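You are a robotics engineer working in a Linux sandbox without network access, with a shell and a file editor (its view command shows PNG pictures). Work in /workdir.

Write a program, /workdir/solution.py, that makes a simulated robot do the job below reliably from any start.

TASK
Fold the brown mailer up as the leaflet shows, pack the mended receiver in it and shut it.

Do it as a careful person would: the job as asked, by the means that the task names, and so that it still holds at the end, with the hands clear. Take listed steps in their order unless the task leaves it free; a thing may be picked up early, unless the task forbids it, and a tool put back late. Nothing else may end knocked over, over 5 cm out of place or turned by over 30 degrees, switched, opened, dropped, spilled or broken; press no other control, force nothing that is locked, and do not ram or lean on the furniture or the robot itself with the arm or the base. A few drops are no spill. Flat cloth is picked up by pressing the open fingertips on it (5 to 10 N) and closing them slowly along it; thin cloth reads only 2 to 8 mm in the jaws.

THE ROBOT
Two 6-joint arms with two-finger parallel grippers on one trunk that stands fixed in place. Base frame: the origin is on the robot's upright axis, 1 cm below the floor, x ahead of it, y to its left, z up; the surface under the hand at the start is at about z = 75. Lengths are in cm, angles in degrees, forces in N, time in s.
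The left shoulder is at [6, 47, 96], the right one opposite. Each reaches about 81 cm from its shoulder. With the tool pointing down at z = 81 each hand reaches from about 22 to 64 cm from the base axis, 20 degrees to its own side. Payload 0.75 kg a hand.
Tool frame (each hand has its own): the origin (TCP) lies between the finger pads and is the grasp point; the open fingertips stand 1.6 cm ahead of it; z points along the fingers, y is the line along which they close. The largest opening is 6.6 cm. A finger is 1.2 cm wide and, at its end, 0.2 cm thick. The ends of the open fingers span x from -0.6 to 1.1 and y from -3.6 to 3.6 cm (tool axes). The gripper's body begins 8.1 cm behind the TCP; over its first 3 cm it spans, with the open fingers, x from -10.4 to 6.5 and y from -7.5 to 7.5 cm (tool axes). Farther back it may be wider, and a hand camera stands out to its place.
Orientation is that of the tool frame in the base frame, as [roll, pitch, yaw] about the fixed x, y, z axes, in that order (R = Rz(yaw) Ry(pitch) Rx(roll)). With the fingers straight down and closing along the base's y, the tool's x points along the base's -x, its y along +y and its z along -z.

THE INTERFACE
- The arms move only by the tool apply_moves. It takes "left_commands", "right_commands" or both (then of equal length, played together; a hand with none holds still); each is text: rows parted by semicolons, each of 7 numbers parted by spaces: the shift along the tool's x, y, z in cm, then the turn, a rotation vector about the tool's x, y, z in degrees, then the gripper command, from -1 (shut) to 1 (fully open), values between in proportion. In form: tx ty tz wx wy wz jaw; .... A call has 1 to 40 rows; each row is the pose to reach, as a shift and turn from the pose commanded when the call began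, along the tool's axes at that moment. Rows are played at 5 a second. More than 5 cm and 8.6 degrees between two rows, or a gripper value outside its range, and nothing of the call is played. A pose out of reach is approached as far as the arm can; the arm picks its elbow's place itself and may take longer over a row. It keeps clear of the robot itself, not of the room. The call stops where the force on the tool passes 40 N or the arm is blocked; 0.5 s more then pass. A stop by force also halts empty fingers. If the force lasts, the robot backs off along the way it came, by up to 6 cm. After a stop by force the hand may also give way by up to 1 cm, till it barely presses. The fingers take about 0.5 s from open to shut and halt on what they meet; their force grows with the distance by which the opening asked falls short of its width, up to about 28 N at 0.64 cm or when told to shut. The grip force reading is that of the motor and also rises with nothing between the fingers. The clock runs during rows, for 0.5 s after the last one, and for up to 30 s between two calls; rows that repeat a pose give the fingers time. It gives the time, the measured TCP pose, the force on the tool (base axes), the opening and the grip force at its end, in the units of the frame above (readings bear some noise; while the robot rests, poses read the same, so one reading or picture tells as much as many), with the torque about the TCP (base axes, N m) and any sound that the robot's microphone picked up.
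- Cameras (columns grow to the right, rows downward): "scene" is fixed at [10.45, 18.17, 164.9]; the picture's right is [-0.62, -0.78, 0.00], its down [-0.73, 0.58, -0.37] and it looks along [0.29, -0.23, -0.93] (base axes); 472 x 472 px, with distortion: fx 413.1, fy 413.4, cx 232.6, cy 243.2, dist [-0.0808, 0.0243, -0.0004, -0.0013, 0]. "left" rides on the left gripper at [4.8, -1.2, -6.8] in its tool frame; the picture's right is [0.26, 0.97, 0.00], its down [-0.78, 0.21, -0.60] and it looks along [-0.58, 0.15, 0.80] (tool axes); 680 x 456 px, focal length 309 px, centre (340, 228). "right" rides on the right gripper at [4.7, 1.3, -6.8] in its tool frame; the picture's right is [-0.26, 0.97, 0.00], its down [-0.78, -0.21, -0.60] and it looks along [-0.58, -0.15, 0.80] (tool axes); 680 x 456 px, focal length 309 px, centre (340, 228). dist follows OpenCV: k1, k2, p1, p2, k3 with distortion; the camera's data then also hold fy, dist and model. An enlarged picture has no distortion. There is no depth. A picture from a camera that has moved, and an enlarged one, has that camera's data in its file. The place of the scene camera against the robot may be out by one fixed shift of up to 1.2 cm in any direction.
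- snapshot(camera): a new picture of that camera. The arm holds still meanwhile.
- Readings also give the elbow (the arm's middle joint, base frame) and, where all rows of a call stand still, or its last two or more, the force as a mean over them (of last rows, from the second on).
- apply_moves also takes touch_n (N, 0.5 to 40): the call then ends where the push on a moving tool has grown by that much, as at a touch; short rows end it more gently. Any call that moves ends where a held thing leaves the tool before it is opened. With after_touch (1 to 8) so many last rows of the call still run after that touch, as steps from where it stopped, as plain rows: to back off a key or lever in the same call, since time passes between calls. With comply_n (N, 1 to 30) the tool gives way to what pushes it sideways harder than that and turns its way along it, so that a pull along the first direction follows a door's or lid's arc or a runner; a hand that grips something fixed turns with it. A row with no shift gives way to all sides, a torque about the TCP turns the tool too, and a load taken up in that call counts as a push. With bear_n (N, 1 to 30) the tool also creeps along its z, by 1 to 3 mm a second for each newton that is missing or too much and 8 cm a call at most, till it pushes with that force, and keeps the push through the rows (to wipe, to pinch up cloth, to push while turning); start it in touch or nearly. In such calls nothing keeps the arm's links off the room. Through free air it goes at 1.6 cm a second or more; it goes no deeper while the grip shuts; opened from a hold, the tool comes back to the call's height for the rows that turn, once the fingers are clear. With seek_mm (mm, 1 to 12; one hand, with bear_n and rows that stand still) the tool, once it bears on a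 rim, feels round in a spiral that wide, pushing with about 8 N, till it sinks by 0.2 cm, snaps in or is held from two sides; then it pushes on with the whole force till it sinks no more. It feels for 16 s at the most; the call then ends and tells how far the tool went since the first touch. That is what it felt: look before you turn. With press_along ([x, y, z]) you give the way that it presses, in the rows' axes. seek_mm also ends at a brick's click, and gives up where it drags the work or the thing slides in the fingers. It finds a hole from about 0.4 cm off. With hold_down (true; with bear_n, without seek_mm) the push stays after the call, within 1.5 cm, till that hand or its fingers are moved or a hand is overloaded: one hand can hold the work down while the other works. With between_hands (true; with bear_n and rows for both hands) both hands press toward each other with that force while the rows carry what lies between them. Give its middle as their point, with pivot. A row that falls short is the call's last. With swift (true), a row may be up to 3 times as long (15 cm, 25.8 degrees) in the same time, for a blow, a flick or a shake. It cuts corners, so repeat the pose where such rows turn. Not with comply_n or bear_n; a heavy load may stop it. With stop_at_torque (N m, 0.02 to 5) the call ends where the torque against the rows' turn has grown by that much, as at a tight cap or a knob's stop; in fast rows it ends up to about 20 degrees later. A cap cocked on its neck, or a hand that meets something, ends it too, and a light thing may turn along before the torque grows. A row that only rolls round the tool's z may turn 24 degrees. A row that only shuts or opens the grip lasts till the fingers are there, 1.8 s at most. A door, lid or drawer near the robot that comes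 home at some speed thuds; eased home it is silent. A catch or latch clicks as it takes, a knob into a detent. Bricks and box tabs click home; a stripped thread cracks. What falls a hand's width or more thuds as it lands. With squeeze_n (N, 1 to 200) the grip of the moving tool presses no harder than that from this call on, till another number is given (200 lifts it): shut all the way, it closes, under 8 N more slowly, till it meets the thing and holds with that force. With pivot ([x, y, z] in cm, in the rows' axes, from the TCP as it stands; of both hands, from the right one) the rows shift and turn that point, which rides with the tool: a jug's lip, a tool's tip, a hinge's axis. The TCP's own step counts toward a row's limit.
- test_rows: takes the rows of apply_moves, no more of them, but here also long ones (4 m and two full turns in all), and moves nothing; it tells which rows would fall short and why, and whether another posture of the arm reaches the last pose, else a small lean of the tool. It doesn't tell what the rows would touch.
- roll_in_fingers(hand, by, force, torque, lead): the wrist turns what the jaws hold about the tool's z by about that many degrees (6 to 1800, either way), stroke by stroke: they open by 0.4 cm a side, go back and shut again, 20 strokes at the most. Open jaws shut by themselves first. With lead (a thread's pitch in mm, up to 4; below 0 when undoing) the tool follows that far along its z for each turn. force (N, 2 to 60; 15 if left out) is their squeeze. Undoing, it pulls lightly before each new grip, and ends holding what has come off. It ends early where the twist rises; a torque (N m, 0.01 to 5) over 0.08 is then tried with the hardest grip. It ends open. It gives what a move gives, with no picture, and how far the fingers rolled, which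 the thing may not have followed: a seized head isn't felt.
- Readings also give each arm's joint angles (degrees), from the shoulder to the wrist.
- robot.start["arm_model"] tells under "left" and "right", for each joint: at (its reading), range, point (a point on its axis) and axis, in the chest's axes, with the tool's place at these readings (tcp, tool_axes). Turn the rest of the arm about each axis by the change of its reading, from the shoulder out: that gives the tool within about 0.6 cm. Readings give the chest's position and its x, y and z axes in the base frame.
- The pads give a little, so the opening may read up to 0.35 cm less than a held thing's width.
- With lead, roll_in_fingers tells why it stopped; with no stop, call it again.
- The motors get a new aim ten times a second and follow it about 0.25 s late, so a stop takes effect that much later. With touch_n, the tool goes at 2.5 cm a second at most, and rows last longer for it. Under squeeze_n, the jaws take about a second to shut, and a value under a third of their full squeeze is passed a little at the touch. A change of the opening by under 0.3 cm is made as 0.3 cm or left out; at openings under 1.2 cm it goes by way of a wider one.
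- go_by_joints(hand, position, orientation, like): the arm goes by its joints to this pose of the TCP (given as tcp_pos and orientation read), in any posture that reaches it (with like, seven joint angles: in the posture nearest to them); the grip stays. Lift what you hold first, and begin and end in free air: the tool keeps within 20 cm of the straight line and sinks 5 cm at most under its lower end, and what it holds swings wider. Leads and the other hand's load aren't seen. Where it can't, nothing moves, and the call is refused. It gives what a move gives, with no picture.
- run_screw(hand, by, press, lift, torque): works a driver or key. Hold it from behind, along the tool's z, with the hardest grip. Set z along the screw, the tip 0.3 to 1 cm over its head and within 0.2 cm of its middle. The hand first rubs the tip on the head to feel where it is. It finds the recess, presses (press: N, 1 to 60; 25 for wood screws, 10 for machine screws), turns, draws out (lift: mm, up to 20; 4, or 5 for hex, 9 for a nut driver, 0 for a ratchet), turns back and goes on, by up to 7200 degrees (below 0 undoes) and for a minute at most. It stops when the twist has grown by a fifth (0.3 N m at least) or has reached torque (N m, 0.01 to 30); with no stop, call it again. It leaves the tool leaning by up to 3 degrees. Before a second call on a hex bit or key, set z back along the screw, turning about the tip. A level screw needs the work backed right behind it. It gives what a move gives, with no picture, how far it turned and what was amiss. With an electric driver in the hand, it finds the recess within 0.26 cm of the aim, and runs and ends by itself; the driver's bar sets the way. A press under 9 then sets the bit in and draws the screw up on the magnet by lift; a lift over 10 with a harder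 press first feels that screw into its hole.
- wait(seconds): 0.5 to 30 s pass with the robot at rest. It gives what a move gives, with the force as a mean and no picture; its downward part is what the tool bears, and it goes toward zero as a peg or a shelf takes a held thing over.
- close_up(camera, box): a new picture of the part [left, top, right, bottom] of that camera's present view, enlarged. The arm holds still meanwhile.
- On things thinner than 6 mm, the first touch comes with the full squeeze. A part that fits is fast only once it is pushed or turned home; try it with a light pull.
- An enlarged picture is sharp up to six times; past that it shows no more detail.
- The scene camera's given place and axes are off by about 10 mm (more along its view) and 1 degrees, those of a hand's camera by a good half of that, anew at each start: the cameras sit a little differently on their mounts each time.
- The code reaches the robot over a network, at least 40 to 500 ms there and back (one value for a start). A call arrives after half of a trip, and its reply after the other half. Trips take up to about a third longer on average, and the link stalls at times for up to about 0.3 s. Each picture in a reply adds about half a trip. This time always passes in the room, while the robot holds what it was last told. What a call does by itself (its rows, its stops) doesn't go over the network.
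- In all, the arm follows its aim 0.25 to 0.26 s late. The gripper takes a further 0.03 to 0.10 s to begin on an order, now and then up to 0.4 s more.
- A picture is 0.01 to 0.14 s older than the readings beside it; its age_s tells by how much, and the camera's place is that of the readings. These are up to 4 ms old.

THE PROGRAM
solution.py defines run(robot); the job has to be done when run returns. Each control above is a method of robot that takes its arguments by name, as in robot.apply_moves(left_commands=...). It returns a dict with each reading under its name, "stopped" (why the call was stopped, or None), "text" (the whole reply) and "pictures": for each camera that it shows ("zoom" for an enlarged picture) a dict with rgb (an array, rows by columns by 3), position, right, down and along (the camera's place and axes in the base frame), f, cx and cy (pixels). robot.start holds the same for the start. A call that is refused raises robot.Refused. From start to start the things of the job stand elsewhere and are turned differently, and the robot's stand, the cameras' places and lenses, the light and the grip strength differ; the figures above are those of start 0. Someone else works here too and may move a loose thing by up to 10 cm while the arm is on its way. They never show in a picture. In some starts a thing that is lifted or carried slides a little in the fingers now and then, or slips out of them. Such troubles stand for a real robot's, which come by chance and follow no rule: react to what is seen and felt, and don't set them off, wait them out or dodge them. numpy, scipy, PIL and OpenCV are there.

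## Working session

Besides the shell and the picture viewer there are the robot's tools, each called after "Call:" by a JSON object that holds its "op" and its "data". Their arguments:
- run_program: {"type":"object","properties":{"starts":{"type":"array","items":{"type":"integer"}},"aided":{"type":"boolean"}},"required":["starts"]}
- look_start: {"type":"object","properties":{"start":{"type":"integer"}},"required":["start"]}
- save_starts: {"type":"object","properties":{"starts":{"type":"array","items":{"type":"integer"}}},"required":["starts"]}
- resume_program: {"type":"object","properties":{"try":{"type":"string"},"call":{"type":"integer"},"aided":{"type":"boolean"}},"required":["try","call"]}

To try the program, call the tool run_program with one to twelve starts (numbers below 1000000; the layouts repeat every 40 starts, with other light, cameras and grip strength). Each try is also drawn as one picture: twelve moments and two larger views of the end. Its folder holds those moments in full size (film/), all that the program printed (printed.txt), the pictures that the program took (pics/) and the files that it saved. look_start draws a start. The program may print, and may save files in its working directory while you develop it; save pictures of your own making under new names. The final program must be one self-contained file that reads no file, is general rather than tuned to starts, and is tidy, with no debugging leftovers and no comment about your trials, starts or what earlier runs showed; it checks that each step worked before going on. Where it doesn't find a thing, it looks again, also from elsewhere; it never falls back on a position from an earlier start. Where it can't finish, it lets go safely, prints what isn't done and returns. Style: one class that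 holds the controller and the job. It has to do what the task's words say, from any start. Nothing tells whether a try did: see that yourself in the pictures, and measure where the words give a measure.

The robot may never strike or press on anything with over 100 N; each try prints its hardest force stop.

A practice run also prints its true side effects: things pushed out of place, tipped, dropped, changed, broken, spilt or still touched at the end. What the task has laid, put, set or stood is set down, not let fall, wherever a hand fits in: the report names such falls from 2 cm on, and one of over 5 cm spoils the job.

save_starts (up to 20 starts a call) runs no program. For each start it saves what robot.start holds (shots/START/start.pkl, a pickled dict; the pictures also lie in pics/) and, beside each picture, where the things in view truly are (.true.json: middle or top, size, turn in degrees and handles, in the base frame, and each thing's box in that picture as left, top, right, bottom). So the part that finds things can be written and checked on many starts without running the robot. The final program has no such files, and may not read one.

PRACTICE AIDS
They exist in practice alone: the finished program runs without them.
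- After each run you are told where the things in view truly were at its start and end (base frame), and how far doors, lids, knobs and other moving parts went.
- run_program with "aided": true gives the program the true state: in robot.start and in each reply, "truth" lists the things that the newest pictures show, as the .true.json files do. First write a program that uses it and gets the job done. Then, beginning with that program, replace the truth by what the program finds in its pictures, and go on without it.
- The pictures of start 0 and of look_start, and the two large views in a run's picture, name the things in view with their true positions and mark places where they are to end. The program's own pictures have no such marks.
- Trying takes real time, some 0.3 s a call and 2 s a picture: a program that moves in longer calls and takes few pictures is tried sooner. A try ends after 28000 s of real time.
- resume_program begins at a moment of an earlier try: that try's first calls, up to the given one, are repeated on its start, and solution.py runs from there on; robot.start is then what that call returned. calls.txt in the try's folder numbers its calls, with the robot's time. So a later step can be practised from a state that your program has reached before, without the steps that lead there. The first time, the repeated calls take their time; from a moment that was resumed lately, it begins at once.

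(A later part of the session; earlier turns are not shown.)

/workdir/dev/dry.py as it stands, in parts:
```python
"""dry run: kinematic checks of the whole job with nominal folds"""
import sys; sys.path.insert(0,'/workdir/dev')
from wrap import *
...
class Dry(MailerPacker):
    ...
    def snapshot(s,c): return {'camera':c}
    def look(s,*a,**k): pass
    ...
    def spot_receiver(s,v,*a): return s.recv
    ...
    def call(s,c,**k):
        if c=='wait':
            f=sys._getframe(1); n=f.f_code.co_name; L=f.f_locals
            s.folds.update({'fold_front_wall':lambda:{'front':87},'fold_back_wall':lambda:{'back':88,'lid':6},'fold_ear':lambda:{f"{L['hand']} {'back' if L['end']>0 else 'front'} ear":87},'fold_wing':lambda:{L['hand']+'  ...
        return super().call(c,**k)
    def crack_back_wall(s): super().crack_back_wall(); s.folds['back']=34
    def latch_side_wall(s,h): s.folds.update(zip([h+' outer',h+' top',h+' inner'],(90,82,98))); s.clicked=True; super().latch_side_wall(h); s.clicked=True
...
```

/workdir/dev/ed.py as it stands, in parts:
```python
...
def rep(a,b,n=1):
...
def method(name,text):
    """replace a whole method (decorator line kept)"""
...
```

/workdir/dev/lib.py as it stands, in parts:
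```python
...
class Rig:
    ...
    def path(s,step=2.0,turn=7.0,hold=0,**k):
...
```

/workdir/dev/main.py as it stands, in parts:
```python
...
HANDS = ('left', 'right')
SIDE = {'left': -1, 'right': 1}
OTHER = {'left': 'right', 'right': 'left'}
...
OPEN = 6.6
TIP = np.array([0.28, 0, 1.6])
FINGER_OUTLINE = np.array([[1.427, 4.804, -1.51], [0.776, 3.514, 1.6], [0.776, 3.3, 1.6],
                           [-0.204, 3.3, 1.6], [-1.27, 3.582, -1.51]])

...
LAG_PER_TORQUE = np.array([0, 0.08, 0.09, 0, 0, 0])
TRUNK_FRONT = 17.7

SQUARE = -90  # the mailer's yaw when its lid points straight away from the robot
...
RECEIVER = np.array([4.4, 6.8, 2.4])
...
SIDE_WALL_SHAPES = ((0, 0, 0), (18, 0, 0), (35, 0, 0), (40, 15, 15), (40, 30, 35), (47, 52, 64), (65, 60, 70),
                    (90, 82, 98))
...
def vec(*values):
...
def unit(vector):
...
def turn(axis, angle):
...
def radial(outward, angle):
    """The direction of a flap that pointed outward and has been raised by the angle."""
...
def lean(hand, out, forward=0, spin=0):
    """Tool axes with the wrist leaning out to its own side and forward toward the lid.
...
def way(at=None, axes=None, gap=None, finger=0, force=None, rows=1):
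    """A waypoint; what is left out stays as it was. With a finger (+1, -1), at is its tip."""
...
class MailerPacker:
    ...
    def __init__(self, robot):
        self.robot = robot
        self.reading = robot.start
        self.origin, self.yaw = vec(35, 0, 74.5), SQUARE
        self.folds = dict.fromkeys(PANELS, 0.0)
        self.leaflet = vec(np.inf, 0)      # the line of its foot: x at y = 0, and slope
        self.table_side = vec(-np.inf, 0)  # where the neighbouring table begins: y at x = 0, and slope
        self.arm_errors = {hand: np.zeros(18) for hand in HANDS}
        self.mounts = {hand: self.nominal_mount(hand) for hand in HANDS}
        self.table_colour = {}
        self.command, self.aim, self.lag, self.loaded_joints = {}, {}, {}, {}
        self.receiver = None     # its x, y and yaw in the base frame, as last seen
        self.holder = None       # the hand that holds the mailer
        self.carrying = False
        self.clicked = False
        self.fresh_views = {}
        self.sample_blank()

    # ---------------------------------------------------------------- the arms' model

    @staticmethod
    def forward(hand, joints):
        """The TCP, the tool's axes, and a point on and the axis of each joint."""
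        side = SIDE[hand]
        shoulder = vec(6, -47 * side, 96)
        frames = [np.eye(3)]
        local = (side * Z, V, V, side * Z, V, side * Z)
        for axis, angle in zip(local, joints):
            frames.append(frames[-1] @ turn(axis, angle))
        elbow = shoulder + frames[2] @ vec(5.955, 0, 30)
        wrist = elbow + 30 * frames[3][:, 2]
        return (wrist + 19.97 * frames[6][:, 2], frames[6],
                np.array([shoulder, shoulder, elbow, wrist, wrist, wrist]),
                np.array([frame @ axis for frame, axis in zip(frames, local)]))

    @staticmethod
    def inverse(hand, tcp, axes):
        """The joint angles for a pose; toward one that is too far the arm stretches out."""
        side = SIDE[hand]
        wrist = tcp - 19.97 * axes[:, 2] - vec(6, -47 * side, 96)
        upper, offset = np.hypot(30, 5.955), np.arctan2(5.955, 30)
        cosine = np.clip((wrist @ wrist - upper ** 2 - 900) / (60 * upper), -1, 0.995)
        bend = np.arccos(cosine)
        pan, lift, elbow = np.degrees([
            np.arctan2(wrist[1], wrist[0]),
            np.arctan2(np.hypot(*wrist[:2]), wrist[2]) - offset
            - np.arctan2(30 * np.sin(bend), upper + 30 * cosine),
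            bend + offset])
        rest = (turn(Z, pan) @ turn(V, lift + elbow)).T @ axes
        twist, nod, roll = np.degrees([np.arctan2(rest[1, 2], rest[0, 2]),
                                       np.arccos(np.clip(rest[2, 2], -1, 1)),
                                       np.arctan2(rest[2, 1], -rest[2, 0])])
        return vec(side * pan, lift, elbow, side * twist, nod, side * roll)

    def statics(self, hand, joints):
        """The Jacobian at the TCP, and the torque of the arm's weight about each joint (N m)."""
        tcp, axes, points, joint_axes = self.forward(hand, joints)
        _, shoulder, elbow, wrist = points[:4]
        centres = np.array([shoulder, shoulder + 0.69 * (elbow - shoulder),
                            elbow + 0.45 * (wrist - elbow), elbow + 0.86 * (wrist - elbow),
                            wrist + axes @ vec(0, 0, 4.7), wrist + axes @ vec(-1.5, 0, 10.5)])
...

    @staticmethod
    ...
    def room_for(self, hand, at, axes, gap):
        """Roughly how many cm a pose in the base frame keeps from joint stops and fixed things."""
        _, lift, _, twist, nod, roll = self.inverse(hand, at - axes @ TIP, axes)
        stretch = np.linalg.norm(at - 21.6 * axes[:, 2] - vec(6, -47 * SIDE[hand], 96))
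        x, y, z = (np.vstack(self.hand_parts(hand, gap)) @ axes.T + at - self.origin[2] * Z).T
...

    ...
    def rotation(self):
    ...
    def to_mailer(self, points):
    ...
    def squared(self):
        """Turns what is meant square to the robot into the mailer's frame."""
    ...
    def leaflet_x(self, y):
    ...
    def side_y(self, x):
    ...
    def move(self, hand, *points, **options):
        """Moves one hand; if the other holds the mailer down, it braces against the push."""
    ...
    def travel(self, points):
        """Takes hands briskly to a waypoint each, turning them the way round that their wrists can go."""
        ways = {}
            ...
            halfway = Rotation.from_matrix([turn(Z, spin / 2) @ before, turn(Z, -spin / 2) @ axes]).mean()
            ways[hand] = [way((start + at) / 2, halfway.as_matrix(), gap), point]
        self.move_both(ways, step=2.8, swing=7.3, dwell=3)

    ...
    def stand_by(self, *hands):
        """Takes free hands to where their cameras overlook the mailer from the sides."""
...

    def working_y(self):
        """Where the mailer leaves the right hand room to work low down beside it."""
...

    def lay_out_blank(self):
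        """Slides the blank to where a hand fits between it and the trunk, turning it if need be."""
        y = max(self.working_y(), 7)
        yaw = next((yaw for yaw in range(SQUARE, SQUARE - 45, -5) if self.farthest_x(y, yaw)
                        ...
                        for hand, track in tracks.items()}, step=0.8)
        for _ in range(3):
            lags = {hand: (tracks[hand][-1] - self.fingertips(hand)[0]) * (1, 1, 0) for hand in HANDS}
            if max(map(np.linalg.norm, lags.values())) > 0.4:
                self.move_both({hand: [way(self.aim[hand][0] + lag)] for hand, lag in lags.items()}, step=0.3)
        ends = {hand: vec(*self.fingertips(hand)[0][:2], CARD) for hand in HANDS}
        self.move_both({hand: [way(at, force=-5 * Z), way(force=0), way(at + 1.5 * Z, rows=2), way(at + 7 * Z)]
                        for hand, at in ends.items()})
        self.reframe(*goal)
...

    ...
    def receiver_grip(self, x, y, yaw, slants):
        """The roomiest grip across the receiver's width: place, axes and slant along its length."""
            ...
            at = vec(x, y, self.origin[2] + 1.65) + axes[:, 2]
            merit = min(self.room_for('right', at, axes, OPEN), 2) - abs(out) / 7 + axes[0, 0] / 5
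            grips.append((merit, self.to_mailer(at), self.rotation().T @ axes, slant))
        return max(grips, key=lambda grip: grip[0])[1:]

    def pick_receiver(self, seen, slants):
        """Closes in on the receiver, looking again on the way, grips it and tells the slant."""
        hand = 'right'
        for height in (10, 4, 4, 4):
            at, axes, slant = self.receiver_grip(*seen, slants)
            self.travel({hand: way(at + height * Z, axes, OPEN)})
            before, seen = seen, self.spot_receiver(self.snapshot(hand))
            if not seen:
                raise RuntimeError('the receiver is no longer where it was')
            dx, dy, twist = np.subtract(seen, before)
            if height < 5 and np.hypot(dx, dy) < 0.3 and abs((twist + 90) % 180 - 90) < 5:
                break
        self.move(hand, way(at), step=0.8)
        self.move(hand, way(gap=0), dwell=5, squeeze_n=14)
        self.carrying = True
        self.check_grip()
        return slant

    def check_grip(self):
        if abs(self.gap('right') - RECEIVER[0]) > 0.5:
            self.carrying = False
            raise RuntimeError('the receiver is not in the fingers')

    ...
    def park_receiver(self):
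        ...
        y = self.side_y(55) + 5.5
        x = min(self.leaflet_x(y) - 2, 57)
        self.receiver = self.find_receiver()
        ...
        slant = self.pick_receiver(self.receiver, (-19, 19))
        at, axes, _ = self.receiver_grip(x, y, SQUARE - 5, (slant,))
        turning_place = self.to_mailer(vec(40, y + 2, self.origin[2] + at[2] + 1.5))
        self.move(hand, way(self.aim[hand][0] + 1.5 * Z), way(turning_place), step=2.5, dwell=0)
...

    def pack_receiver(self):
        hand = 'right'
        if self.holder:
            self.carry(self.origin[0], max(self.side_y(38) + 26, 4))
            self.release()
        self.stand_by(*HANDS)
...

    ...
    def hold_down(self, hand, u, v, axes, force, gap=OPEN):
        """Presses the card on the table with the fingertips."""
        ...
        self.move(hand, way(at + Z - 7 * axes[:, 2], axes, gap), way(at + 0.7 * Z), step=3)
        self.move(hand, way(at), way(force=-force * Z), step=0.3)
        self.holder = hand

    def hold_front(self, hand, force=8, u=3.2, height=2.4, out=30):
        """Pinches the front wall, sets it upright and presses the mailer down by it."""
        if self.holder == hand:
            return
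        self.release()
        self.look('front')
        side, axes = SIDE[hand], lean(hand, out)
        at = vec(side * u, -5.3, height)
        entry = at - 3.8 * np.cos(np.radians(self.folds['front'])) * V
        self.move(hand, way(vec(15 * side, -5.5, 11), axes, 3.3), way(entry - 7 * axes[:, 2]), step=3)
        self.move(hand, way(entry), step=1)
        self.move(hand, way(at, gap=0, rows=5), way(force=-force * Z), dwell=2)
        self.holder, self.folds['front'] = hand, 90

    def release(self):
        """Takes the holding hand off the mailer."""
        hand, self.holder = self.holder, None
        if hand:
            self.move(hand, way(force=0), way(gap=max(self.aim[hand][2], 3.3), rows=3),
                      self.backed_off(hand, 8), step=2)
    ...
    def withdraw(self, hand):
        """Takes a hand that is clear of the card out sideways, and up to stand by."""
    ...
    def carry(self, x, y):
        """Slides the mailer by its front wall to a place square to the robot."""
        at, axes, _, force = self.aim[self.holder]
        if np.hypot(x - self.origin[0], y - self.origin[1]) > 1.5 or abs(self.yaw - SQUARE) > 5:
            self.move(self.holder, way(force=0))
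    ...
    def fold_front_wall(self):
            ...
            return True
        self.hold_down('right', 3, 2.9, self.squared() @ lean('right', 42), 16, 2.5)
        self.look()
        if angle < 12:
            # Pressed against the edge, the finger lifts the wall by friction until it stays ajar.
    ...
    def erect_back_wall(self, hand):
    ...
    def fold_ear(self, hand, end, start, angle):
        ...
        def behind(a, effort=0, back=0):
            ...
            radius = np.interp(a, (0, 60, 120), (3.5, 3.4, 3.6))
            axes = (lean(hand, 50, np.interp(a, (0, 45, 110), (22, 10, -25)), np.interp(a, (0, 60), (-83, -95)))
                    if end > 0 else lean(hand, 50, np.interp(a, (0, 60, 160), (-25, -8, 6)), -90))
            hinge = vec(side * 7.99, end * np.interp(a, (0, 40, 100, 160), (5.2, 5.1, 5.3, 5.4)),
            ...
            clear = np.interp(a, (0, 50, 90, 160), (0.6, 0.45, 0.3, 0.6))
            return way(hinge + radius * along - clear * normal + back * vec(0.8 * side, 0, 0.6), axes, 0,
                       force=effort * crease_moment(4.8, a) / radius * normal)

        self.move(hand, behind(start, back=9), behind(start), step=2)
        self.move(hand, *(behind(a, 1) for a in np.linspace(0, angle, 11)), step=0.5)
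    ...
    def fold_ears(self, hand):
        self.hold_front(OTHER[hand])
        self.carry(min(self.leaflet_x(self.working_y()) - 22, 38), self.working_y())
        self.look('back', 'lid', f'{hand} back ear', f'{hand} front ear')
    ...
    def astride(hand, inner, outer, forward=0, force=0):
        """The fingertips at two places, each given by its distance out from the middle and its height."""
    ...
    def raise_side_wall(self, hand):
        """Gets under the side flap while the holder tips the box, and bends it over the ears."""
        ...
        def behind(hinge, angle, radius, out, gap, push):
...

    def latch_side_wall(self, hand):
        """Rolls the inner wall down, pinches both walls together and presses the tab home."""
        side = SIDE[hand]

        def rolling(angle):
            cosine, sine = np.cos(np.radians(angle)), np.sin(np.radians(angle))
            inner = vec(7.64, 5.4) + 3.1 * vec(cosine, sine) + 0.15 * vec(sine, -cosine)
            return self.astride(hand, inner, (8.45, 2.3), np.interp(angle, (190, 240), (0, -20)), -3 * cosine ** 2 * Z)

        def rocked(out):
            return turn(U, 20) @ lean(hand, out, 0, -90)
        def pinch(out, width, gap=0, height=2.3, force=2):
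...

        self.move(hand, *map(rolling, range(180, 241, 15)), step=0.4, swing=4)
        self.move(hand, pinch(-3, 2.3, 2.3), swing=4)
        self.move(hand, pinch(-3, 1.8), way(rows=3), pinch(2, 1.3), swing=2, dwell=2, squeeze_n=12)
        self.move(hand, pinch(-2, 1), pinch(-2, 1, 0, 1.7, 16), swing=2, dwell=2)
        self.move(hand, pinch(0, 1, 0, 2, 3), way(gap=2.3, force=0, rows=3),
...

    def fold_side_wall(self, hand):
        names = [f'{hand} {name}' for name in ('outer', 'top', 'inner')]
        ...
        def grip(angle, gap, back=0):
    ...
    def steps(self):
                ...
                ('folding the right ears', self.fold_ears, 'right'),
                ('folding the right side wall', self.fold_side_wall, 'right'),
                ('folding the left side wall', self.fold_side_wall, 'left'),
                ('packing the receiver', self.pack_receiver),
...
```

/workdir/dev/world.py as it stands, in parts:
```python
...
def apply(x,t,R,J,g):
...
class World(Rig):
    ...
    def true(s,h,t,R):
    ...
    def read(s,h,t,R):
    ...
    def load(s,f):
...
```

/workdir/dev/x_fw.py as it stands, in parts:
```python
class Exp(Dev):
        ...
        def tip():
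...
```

```bash
cd /workdir && cat > /tmp/e.py <<'E'
import sys; sys.path.insert(0,'/workdir/dev')
from ed import *
method('fold_front_wall','''
    @staticmethod
    def front_edge(angle, tilt, depth=0, push=0, lift=0, clear=0, out=0):
        """The front wall's edge lies on the inner face of the left hand's near finger, depth above its tip."""
        axes, along, normal = lean('left', out, tilt), radial(-V, angle), radial(-V, angle + 90)
        inward = axes[:, 2] if axes[:, 2] @ normal < 0 and angle < 130 else -along
        return way(vec(-2.2, -5.15, 0.15) + (5.3 + clear) * along - 0.15 * normal + depth * inward, axes,
                   np.interp(angle, (45, 90), (OPEN, 4.6)), -1, lift * normal - push * along)

    def crack_front_wall(self):
        """Pressed against the edge, a fingertip lifts the wall by friction until it stays ajar."""
        hand, edge = 'left', self.front_edge
        self.hold_down('right', -1.5, 3.3, self.squared() @ lean('right', 42), 16, 2.5)
        self.move(hand, edge(0, -10, -4, clear=0.2), edge(0, -10, -1, clear=0.3), step=3)
        self.move(hand, edge(0, -10, 0.1, clear=0.4), way(force=-2 * Z), edge(0, -10, 0.1, 10, -2), step=0.3)
        self.move(hand, *(edge(a, tilt, 0, 10, 3.8) for a, tilt in ((10, -10), (25, -7), (40, -3))), step=0.2, swing=3)
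        self.move(hand, edge(26, -8, push=1), edge(20, -10, clear=0.8), edge(20, -10, -5, clear=0.8), step=0.8)

    def bend_front_wall(self):
        """Hooks a finger under the wall's edge and bends it far over, so that it springs back upright."""
        hand, edge = 'left', self.front_edge
        self.hold_down('right', 3, 2.9, self.squared() @ lean('right', 42), 16, 2.5)
        self.move(hand, edge(0, -8, -8, clear=-0.3), edge(0, -16, -0.3, clear=0.4), step=2)
        self.move(hand, *(edge(a, -16, 0.8, 3, lift) for a, lift in ((14, 0), (30, 3.4), (45, 2.8))), step=0.3)
        self.move(hand, *(edge(a, -15, np.interp(a, (60, 100), (0.8, 1.1)), 2, 2.3, 0, np.interp(a, (75, 120), (0, 25)))
                          for a in (65, 90, 115, 135, 150)), step=0.4)
        self.call('wait', seconds=8)
        self.move(hand, *(edge(a, -15, 1.1, 0, max(0, a - 80) / 25, 0, 25) for a in (135, 120, 105, 90, 68)), step=0.8)
        self.move(hand, way(self.aim[hand][0] + 5 * Z))
        self.folds.update({'left front ear': -12, 'right front ear': -12})  # the side flaps bend them back

    def fold_front_wall(self):
        self.stand_by(*HANDS)
        self.look('front')
        if self.folds['front'] > 72:
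            return True
        if self.folds['front'] < 9:
            self.crack_front_wall()
        else:
            self.bend_front_wall()
        self.withdraw('left')
        self.release()
        return False
''')
rep("""        self.move(hand, way(at), way(force=-force * Z), step=0.3)
        self.holder = hand
""","""        self.move(hand, way(at), way(force=-force * Z), step=0.3)
        self.holder = hand
""")
rep("""lean('right', 42), 16, 2.5)
        self.move""","""lean('right', 42), 16, 2.5)
        self.look()
        self.move""",2)
rep("(edge(a, -16, 0.8, 3, lift) for a, lift in ((14, 0), (30, 3.4), (45, 2.8)))","(edge(a, -16, 0.8, force, force) for a, force in ((14, 0), (30, 3.4), (45, 2.8)))")
method('hold_front','''
    def hold_front(self, hand, force=8, u=3.2, height=2.4, out=30):
        """Pinches the front wall, sets it upright and presses the mailer down by it."""
        if self.holder == hand:
            return
        self.release()
        self.look('front')
        off_trunk = np.clip(6 * (32.5 - self.origin[0]), 0, 10)
        side, axes = SIDE[hand], turn(U, -off_trunk) @ lean(hand, out)
        at = vec(side * u, -5.3 + height * np.radians(off_trunk), height)
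        stray = np.radians(self.folds['front'] - 90 - off_trunk)
        entry, gap = at + 1.5 * stray * V, min(3.3 + 6 * abs(stray), OPEN)
        self.move(hand, way(vec(15 * side, -5.3, 11), axes, gap), way(entry - 7 * axes[:, 2]), step=3)
        self.move(hand, way(entry), step=1)
        self.move(hand, way(at, gap=0, rows=5), way(force=-force * Z), dwell=2)
        self.holder, self.folds['front'] = hand, 90 + off_trunk
''')
rep("way(gap=max(self.aim[hand][2], 3.3), rows=3)","way(gap=3.6, rows=3)")
rep("abs(self.yaw - SQUARE) > 5","abs(self.yaw - SQUARE) > 4")
rep("""                    if end > 0 else lean(hand, 50, np.interp(a, (0, 60, 160), (-25, -8, 6)), -90))""",
"""                    if end > 0 else self.squared() @ lean(hand, 50, np.interp(a, (0, 60, 160), (-24, -8, 6)), -90))
            away = 0.8 * (along if a < 0 else side * U) + 0.6 * Z""")
rep("back * vec(0.8 * side, 0, 0.6), axes, 0,","back * away, axes, 0,")
rep("self.move(hand, behind(start, back=9), behind(start), step=2)","self.move(hand, behind(0, back=10), behind(start, back=4), behind(start), step=2)")
rep("""        self.move(hand, pinch(-3, 2.3, 2.3), swing=4)
        self.move(hand, pinch(-3, 1.8), way(rows=3), pinch(2, 1.3), swing=2, dwell=2, squeeze_n=12)
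""","""        for _ in range(3):
            # Rocking outward lifts the inner finger, which helps the tab over the floor.
            self.move(hand, pinch(-5, 2.3, 2.3), swing=4)
            self.move(hand, pinch(-5, 1.9), way(rows=3), pinch(9, 1.3), swing=2, dwell=2, squeeze_n=12)
            if self.gap(hand) < 1.3:
                break
""")
method('fold_side_wall','''
    def fold_side_walls(self, *hands):
        """A wall counts as latched when it looks it and has clicked, or has been pressed home thrice."""
        names = {hand: [f'{hand} {name}' for name in ('outer', 'top', 'inner')] for hand in hands}
        self.look('back', 'lid', guesses=[[dict(zip(names[hand], shape)) for shape in SIDE_WALL_SHAPES] for hand in hands])
        for hand in hands:
            outer, top, inner = (self.folds[name] for name in names[hand])
            upright = outer > 72 and top + inner > 150
            if upright and self.latch_proofs[hand] >= 3:
                self.folds.update(zip(names[hand], SIDE_WALL_SHAPES[-1]))
                self.folds.update({f'{hand} front ear': 90, f'{hand} back ear': 90})
                continue
            self.hold_front(OTHER[hand])
            self.look()
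            if upright:
                self.move(hand, way(vec(18 * SIDE[hand], -2, 11)), self.astride(hand, (6, 8), (9.5, 8), -20), step=2.5)
            else:
                self.latch_proofs[hand] = 0
                self.roll_side_wall(hand, top + inner)
            self.clicked = False
            self.latch_side_wall(hand)
            self.latch_proofs[hand] += 3 if self.clicked else 1
            self.stand_by(hand)
            self.release()
            return False
        return True
''')
rep('''    def latch_side_wall(self, hand):
        """Rolls the inner wall down, pinches both walls together and presses the tab home."""
        side = SIDE[hand]

        def rolling(angle):
            cosine, sine = np.cos(np.radians(angle)), np.sin(np.radians(angle))
            inner = vec(7.64, 5.4) + 3.1 * vec(cosine, sine) + 0.15 * vec(sine, -cosine)
            return self.astride(hand, inner, (8.45, 2.3), np.interp(angle, (190, 240), (0, -20)), -3 * cosine ** 2 * Z)

''','''    def roll_side_wall(self, hand, curl):
        """Stands the outer wall up with one finger and rolls the inner wall down with the other."""
        def rolling(angle):
            cosine, sine = np.cos(np.radians(angle)), np.sin(np.radians(angle))
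            hinge = vec(7.64, np.interp(angle, (195, 240), (5.4, 5.6)))
            inner = hinge + 3.1 * vec(cosine, sine) + 0.15 * vec(sine, -cosine)
            return self.astride(hand, inner, (8.45, 2.3), np.interp(angle, (190, 240), (0, -20)), -3 * cosine ** 2 * Z)

        if self.folds['back'] < 85 and self.folds[f'{OTHER[hand]} outer'] < 80:
            self.erect_back_wall(hand)
        if curl < 80:
            self.raise_side_wall(hand)
        else:
            self.move(hand, way(vec(18 * SIDE[hand], 0, 12)), self.astride(hand, (11.5, 10.5), (15.5, 5.7)),
                      self.astride(hand, (8.2, 7.3), (12.2, 2.5)), step=2)
            self.move(hand, self.astride(hand, (6, 7), (10, 2.4)), self.astride(hand, (4.5, 6), (8.45, 2.3)), step=0.6)
        self.move(hand, *map(rolling, range(180, 241, 15)), step=0.4, swing=4)

    def latch_side_wall(self, hand):
        """Pinches both walls together and presses the tab home."""
        side = SIDE[hand]

''')
rep("""        self.move(hand, *map(rolling, range(180, 241, 15)), step=0.4, swing=4)
        for _""","        for _")
rep("""        self.clicked = False
        self.fresh""","""        self.clicked = False
        self.latch_proofs = dict.fromkeys(HANDS, 0)
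        self.fresh""")
rep("self.fold_side_wall, 'right')","self.fold_side_walls, 'right')")
rep("self.fold_side_wall, 'left')","self.fold_side_walls, 'right', 'left')")
rep("""        if self.holder:
            self.carry(self.origin[0], max(self.side_y(38) + 26, 4))
""","""        y = max(self.side_y(38) + 26, 4)
        if self.origin[1] > y + 2.5:
            self.hold_front('left')
            self.carry(self.origin[0], y)
""")
E
python3 /tmp/e.py; ./build dev ""; python3 - <<'E'
s=open('/workdir/dev/dry.py').read()
s=s.replace("{'fold_front_wall':lambda:{'front':87},'fold_back_wall':lambda:{'back':88,'lid':6}","{'bend_front_wall':lambda:{'front':87},'fold_back_wall':lambda:{'back':82,'lid':6,'front':75}").replace("    def crack_back_wall","    def crack_front_wall(s): super().crack_front_wall(); s.folds['front']=15\n    def crack_back_wall")
open('/workdir/dev/dry.py','w').write(s)
E
cat > dryall <<'E'
cd /workdir; for a in "60,-24,(32,10,-80),(45,-10,30),0" "58,-20,(32,10,-80),(45,-10,130),0" "66,-38,(32,10,-80),(55,-30,60),0" "66,-19,(32,10,-80),(45,-10,60),0" "61.5,-30,(32,10,-80),(45,-10,60),0"; do python3 dev/dry.py "$a" | grep -v '^The rec'; done
E
chmod +x dryall; ./dryall
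```

```text
laid [  35.14    8.   -125.  ] parked [ 57. -19. -95.] {}
left side wall roll_side_wall:1319 l jump -43.6
laid [  34.06   12.   -130.  ] parked [ 56. -15.  85.] {}
front wall bend_front_wall:1141 l trunk -0.3
front wall bend_front_wall:1142 l trunk -0.1
left side wall roll_side_wall:1319 l q5 6.6; l jump -66.4
receiver pack_receiver:1057 r trunk -0.8
laid [ 38.5   7.  -90. ] parked [ 57. -33. -95.] {}
front wall crack_front_wall:1133 right dummy/rail 0.4
front wall crack_front_wall:1134 right dummy/rail 0.4
laid [ 38.5  13.  -90. ] parked [ 57. -14. -95.] {}
front wall hold_down:1074 r lift -1.8
front wall hold_down:1075 r lift -2.7
front wall crack_front_wall:1131 r lift -2.7
front wall crack_front_wall:1132 r lift -2.7
front wall crack_front_wall:1133 r lift -2.7; right dummy/rail 0.4
front wall crack_front_wall:1134 r lift -2.7; right dummy/rail 0.4
front wall fold_front_wall:1159 r lift -2.7
front wall release:1098 r lift -2.7
back wall crack_back_wall:1193 row cm 0.3
right side wall erect_back_wall:1234 r lift -3.2
left side wall roll_side_wall:1319 l q5 7.0; l jump -48.8
receiver travel:416 r elbow 17.0
receiver set_receiver_down:1019 r lift 0.3
receiver set_receiver_down:1021 r lift 0.3
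laid [  35.9    7.  -120. ] parked [ 57. -25. -95.] {}
```

```bash
cd /workdir && cat > /tmp/e.py <<'E'
import sys; sys.path.insert(0,'/workdir/dev')
from ed import *
method('working_y','''
    def working_y(self, room=32):
        """Where the mailer's middle leaves the right hand that much room up to the next table."""
        return max(self.side_y(35) + room, 4)
''')
rep("y = max(self.working_y(), 7)","y = max(self.working_y(29), 7)")
rep("""        y = max(self.side_y(38) + 26, 4)
        if self.origin[1] > y + 2.5:
            self.hold_front('left')
            self.carry(self.origin[0], y)
            self.release()
""","")
rep("""            self.hold_front(OTHER[hand])
            self.look()
""","""            self.hold_front(OTHER[hand])
            self.carry(*(36.3, self.working_y()) if hand == 'right' else (38, self.working_y(26)))
            self.look()
""")
rep("self.carry(min(self.leaflet_x(self.working_y()) - 22, 38), self.working_y())","self.carry(36.3, self.working_y())")
rep("min(self.leaflet_x(y) - 2, 57)","min(self.leaflet_x(y) - 2, 56)")
rep("vec(40, y + 2,","vec(37, y + 1,")
rep("self.hold_down('right', -1.5, 3.3,","self.hold_down('right', -1, 3.3,")
E
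python3 /tmp/e.py; ./build dev ""; python3 - <<'E'
import json,glob,pickle,numpy as np
L={}
for s in range(40):
    T={}
    for f in glob.glob(f'/workdir/shots/{s}/pics/*.true.json')+glob.glob(f'/workdir/shots/{s}/*.true.json'):
        d=json.load(open(f)); d=d if isinstance(d,list) else d.get('things',d)
        for t in d: T[t['name']]=t
    L[s]={k:(T[k]['centre'][:2],T[k]['yaw']) for k in ('leaflet','wheel board','car battery') if k in T}
print(sum('leaflet' in v for v in L.values()),sum('wheel board' in v for v in L.values()),sum(len(v)>0 for v in L.values()))
for s in (1,2,5,8,12,16):
    d=pickle.load(open(f'/workdir/runs/097_start{s}/end.pkl','rb')); print(s,L[s],d['leaflet'].round(2),d['table_side'].round(2))
pickle.dump(L,open('/workdir/dev/fixed.pkl','wb')); print(list(pickle.load(open('/workdir/dev/layouts.pkl','rb')).items())[:2])
E
```

```text
1 1 2
1 {} [ 6.133e+01 -3.000e-02] [-23.21   0.03]
2 {} [6.32e+01 2.00e-02] [-29.6   -0.09]
5 {'leaflet': ([67.2, 21.8], -86.0)} [59.41 -0.07] [-22.9    0.09]
8 {} [ 6.707e+01 -2.000e-02] [-22.69   0.05]
12 {} [ 5.967e+01 -3.000e-02] [-23.9    0.09]
16 {} [6.307e+01 5.000e-02] [-3.704e+01 -3.000e-02]Traceback (most recent call last):
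  File "<stdin>", line 12, in <module>
AttributeError: 'list' object has no attribute 'items'
```

```bash
cd /workdir && sed -i 's/"58,-20,(32,10,-80),(45,-10,130),0"/"59.4,-19.8,(32,10,-80),(45,-10,130),.08"/; s/"66,-19,/"67,-19.5,/' dryall && ./dryall
```

```text
laid [  35.14    7.   -125.  ] parked [ 56. -19. -95.] {}
laid [  35.64    9.2  -130.  ] parked [ 56. -13.  85.] {}
left ears fold_ear:1251 l leaflet -0.7
left ears fold_ear:1252 l leaflet 0.3
receiver travel:416 r elbow 17.0
laid [ 38.5   7.  -90. ] parked [ 56. -33. -95.] {}
front wall crack_front_wall:1128 left rail/dummy 0.4
front wall crack_front_wall:1129 left rail/dummy 0.4
laid [ 38.5   9.5 -90. ] parked [ 56. -14. -95.] {}
front wall crack_front_wall:1128 left rail/dummy 0.4
front wall crack_front_wall:1129 left rail/dummy 0.4
back wall crack_back_wall:1188 row cm 0.3
laid [  35.9    7.  -120. ] parked [ 56. -25. -95.] {}
left ears fold_ear:1251 l trunk -0.0
right ears fold_ear:1251 r trunk -0.0
```

```bash
cd /workdir && cat > /tmp/e.py <<'E'
import sys; sys.path.insert(0,'/workdir/dev')
from ed import *
rep("""            ways[hand] = [way((start + at) / 2, halfway.as_matrix(), gap), point]
""","""            inward = self.to_mailer(SHOULDERS[hand]) - (start + at) / 2 + HAND_LENGTH * halfway.apply(Z)
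            pull = max(0, np.linalg.norm(inward) - 58) * unit(inward * (1, 1, 0))
            ways[hand] = [way((start + at) / 2 + pull, halfway.as_matrix(), gap), point]
""")
rep("TRUNK_FRONT = 17.7\n","SHOULDERS = {'left': np.array([6, 47, 96.0]), 'right': np.array([6, -47, 96.0])}\nTRUNK_FRONT = 17.7\n")
rep("TIP = np.array([0.28, 0, 1.6])\n","TIP = np.array([0.28, 0, 1.6])\nWRIST = 19.97  # behind the TCP\n")
rep("        shoulder = vec(6, -47 * side, 96)\n","        shoulder = SHOULDERS[hand]\n")
rep("wrist + 19.97 * frames","wrist + WRIST * frames")
rep("tcp - 19.97 * axes[:, 2] - vec(6, -47 * side, 96)","tcp - WRIST * axes[:, 2] - SHOULDERS[hand]")
rep("at - 21.6 * axes[:, 2] - vec(6, -47 * SIDE[hand], 96)","at - axes @ (TIP + WRIST * Z) - SHOULDERS[hand]")
rep("HAND_LENGTH * halfway.apply(Z)","halfway.apply(TIP + WRIST * Z)")
rep("behind(0, back=10), behind(start, back=4)","behind(20, back=10), behind(start, back=3)")
rep("(22, 10, -25)","(19, 10, -25)")
rep("""            merit = min(self.room_for('right', at, axes, OPEN), 2) - abs(out) / 7 + axes[0, 0] / 5
            grips.append((merit, self.to_mailer(at), self.rotation().T @ axes, slant))
        return max(grips, key=lambda grip: grip[0])[1:]
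""","""            room = min(2, *(self.room_for('right', at + height * Z, axes, OPEN) for height in (0, 7)))
            merit = room - abs(out) / 7 + axes[0, 0] / 5
            grips.append((merit, self.to_mailer(at), self.rotation().T @ axes, slant, room))
        return max(grips, key=lambda grip: grip[0])[1:]

    def draw_receiver_near(self, x, y):
        \"\"\"Slides the receiver with the fingertips toward where it is easy to grip.\"\"\"
        hand, at = 'right', self.to_mailer(vec(x, y, self.origin[2] + RECEIVER[2]))
        pull = 7 * unit(self.to_mailer(vec(42, self.side_y(42) + 7, self.origin[2] + RECEIVER[2])) - at)
        axes = self.squared() @ (lean(hand, 30, -30, -45) if x > 34 else lean(hand, -10, 15))
        self.travel({hand: way(at + 5 * Z, axes, 2)})
        self.move(hand, way(at), way(force=-4 * Z), way(at + pull), way(force=0), way(at + pull + 6 * Z), step=0.8)
""")
method('pick_receiver','''
    def pick_receiver(self, seen, slants):
        """Closes in on the receiver, looking again on the way, grips it and tells the slant."""
        hand = 'right'
        for height in (9, 4, 4, 4):
            at, axes, slant, room = self.receiver_grip(*seen, slants)
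            if room < -0.6:
                self.draw_receiver_near(*seen[:2])
                raise RuntimeError('the receiver lay where it could not be gripped')
            self.travel({hand: way(at + height * Z, axes, OPEN)})
            before, seen = seen, self.spot_receiver(self.snapshot(hand))
            if not seen:
                raise RuntimeError('the receiver is no longer where it was')
            dx, dy, twist = np.subtract(seen, before)
            if height < 5 and np.hypot(dx, dy) < 0.3 and abs((twist + 90) % 180 - 90) < 5:
                break
        self.move(hand, way(at), step=0.8)
        self.move(hand, way(gap=0), dwell=5, squeeze_n=14)
        self.carrying = True
        self.check_grip()
        return slant
''')
rep("at, axes, _ = self.receiver_grip(x, y, SQUARE - 5, (slant,))","at, axes, *_ = self.receiver_grip(x, y, SQUARE - 5, (slant,))")
E
python3 /tmp/e.py; ./build dev ""; ./dryall;  python3 - <<'E'
import sys; sys.path.insert(0,'/workdir/dev')
from dry import *
L=pickle.load(open('/workdir/dev/layouts.pkl','rb')); print(L[0])
g=Dry(62,-22,(0,0,0),(0,0,0))
for s,l in enumerate(L):
    r=l[1]; g.table_side=vec(min(-20,r[1]-2),0); room=g.receiver_grip(r[0],r[1],r[-1],(-19,19))[-1]
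    if room<1.5: print(s,r,round(room,1))
E
```

```text
laid [  35.14    7.   -125.  ] parked [ 56. -19. -95.] {}
laid [  35.64    9.2  -130.  ] parked [ 56. -13.  85.] {}
left ears fold_ear:1267 l leaflet -0.1
left ears fold_ear:1268 l leaflet 0.8
laid [ 38.5   7.  -90. ] parked [ 56. -33. -95.] {}
front wall crack_front_wall:1144 left rail/dummy 0.4
front wall crack_front_wall:1145 left rail/dummy 0.4
laid [ 38.5   9.5 -90. ] parked [ 56. -14. -95.] {}
front wall crack_front_wall:1144 left rail/dummy 0.4
front wall crack_front_wall:1145 left rail/dummy 0.4
back wall crack_back_wall:1204 row cm 0.3
laid [  35.9    7.  -120. ] parked [ 56. -25. -95.] {}
left ears fold_ear:1267 l trunk 0.2
right ears fold_ear:1267 r trunk 0.2
(0, (34.0, 9.1, -118.0), (32.1, -18.1, -156.0))
0 (34.0, 9.1, -118.0) -3.7
1 (32.6, 17.2, -103.0) -7.1
3 (39.1, 11.0, -74.0) -1.7
5 (28.0, 12.3, -106.0) -4.1
6 (29.4, 13.6, -82.0) -0.8
7 (29.5, 12.1, -104.0) -3.9
8 (38.7, 21.7, -102.0) -13.2
9 (29.9, 19.7, -97.0) -8.1
10 (37.2, 10.1, -122.0) -3.5
11 (37.6, 13.6, -102.0) -5.3
12 (31.8, 9.4, -74.0) 1.1
13 (38.2, 5.8, -82.0) 1.5
14 (30.8, 15.1, -91.0) -3.3
15 (38.1, 10.3, -113.0) -3.7
18 (26.7, 5.7, -82.0) 1.0
19 (38.1, 8.8, -98.0) -0.7
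20 (40.0, 8.9, -82.0) -0.2
24 (28.6, 14.4, -60.0) 0.1
29 (32.8, 12.0, -85.0) -0.7
30 (38.2, 13.9, -116.0) -7.4
31 (33.9, 15.2, -105.0) -5.9
32 (36.5, 15.4, -65.0) -3.5
34 (34.2, 18.7, -91.0) -7.7
35 (30.4, 10.5, -104.0) -0.3
37 (36.2, 15.5, -114.0) -8.0
39 (35.4, 12.8, -62.0) -0.5
```

```bash
cd /workdir && cat > /tmp/e.py <<'E'
import sys; sys.path.insert(0,'/workdir/dev')
from ed import *
rep("self.carry(36.3, self.working_y())","self.carry(np.clip(self.leaflet_x(self.working_y()) - 23, 35.4, 36.6), self.working_y())")
rep("y - self.origin[1]) > 1.5 or","y - self.origin[1]) > 0.8 or")
rep("self.hold_down('right', -1, 3.3,","self.hold_down('right', -0.8, 3.5,")
E
python3 /tmp/e.py; ./build dev ""; ./dryall;  python3 - <<'E'
import sys; sys.path.insert(0,'/workdir/dev')
from dry import *
L=pickle.load(open('/workdir/dev/layouts.pkl','rb'))
g=Dry(62,-22,(0,0,0),(0,0,0))
for s,l in enumerate(L):
    r=l[2]; g.table_side=vec(min(-20,r[1]-2),0); room=g.receiver_grip(r[0],r[1],r[-1],(-19,19))[-1]
    if room<1.5: print(s,r,round(room,1))
E
```

```text
laid [  35.14    7.   -125.  ] parked [ 56. -19. -95.] {}
laid [  35.64    9.2  -130.  ] parked [ 56. -13.  85.] {}
laid [ 38.5   7.  -90. ] parked [ 56. -33. -95.] {}
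front wall crack_front_wall:1144 left rail/dummy 0.6
front wall crack_front_wall:1145 left rail/dummy 0.6
laid [ 38.5   9.5 -90. ] parked [ 56. -14. -95.] {}
front wall crack_front_wall:1144 left rail/dummy 0.6
front wall crack_front_wall:1145 left rail/dummy 0.6
back wall crack_back_wall:1204 row cm 0.3
laid [  35.9    7.  -120. ] parked [ 56. -25. -95.] {}
5 (29.2, -19.1, -109.0) 0.1
15 (52.2, -14.5, -25.0) 1.3
16 (35.5, -32.7, 63.0) 0.5
17 (35.2, -26.5, 86.0) 0.1
19 (50.4, -17.2, 173.0) 1.2
20 (56.8, -17.7, 123.0) -1.1
24 (45.1, -18.4, 67.0) 0.4
26 (53.8, -21.6, -122.0) 0.8
28 (51.2, -25.3, 62.0) 0.6
32 (37.5, -19.5, 55.0) 0.9
38 (53.3, -17.3, -106.0) 0.9
```

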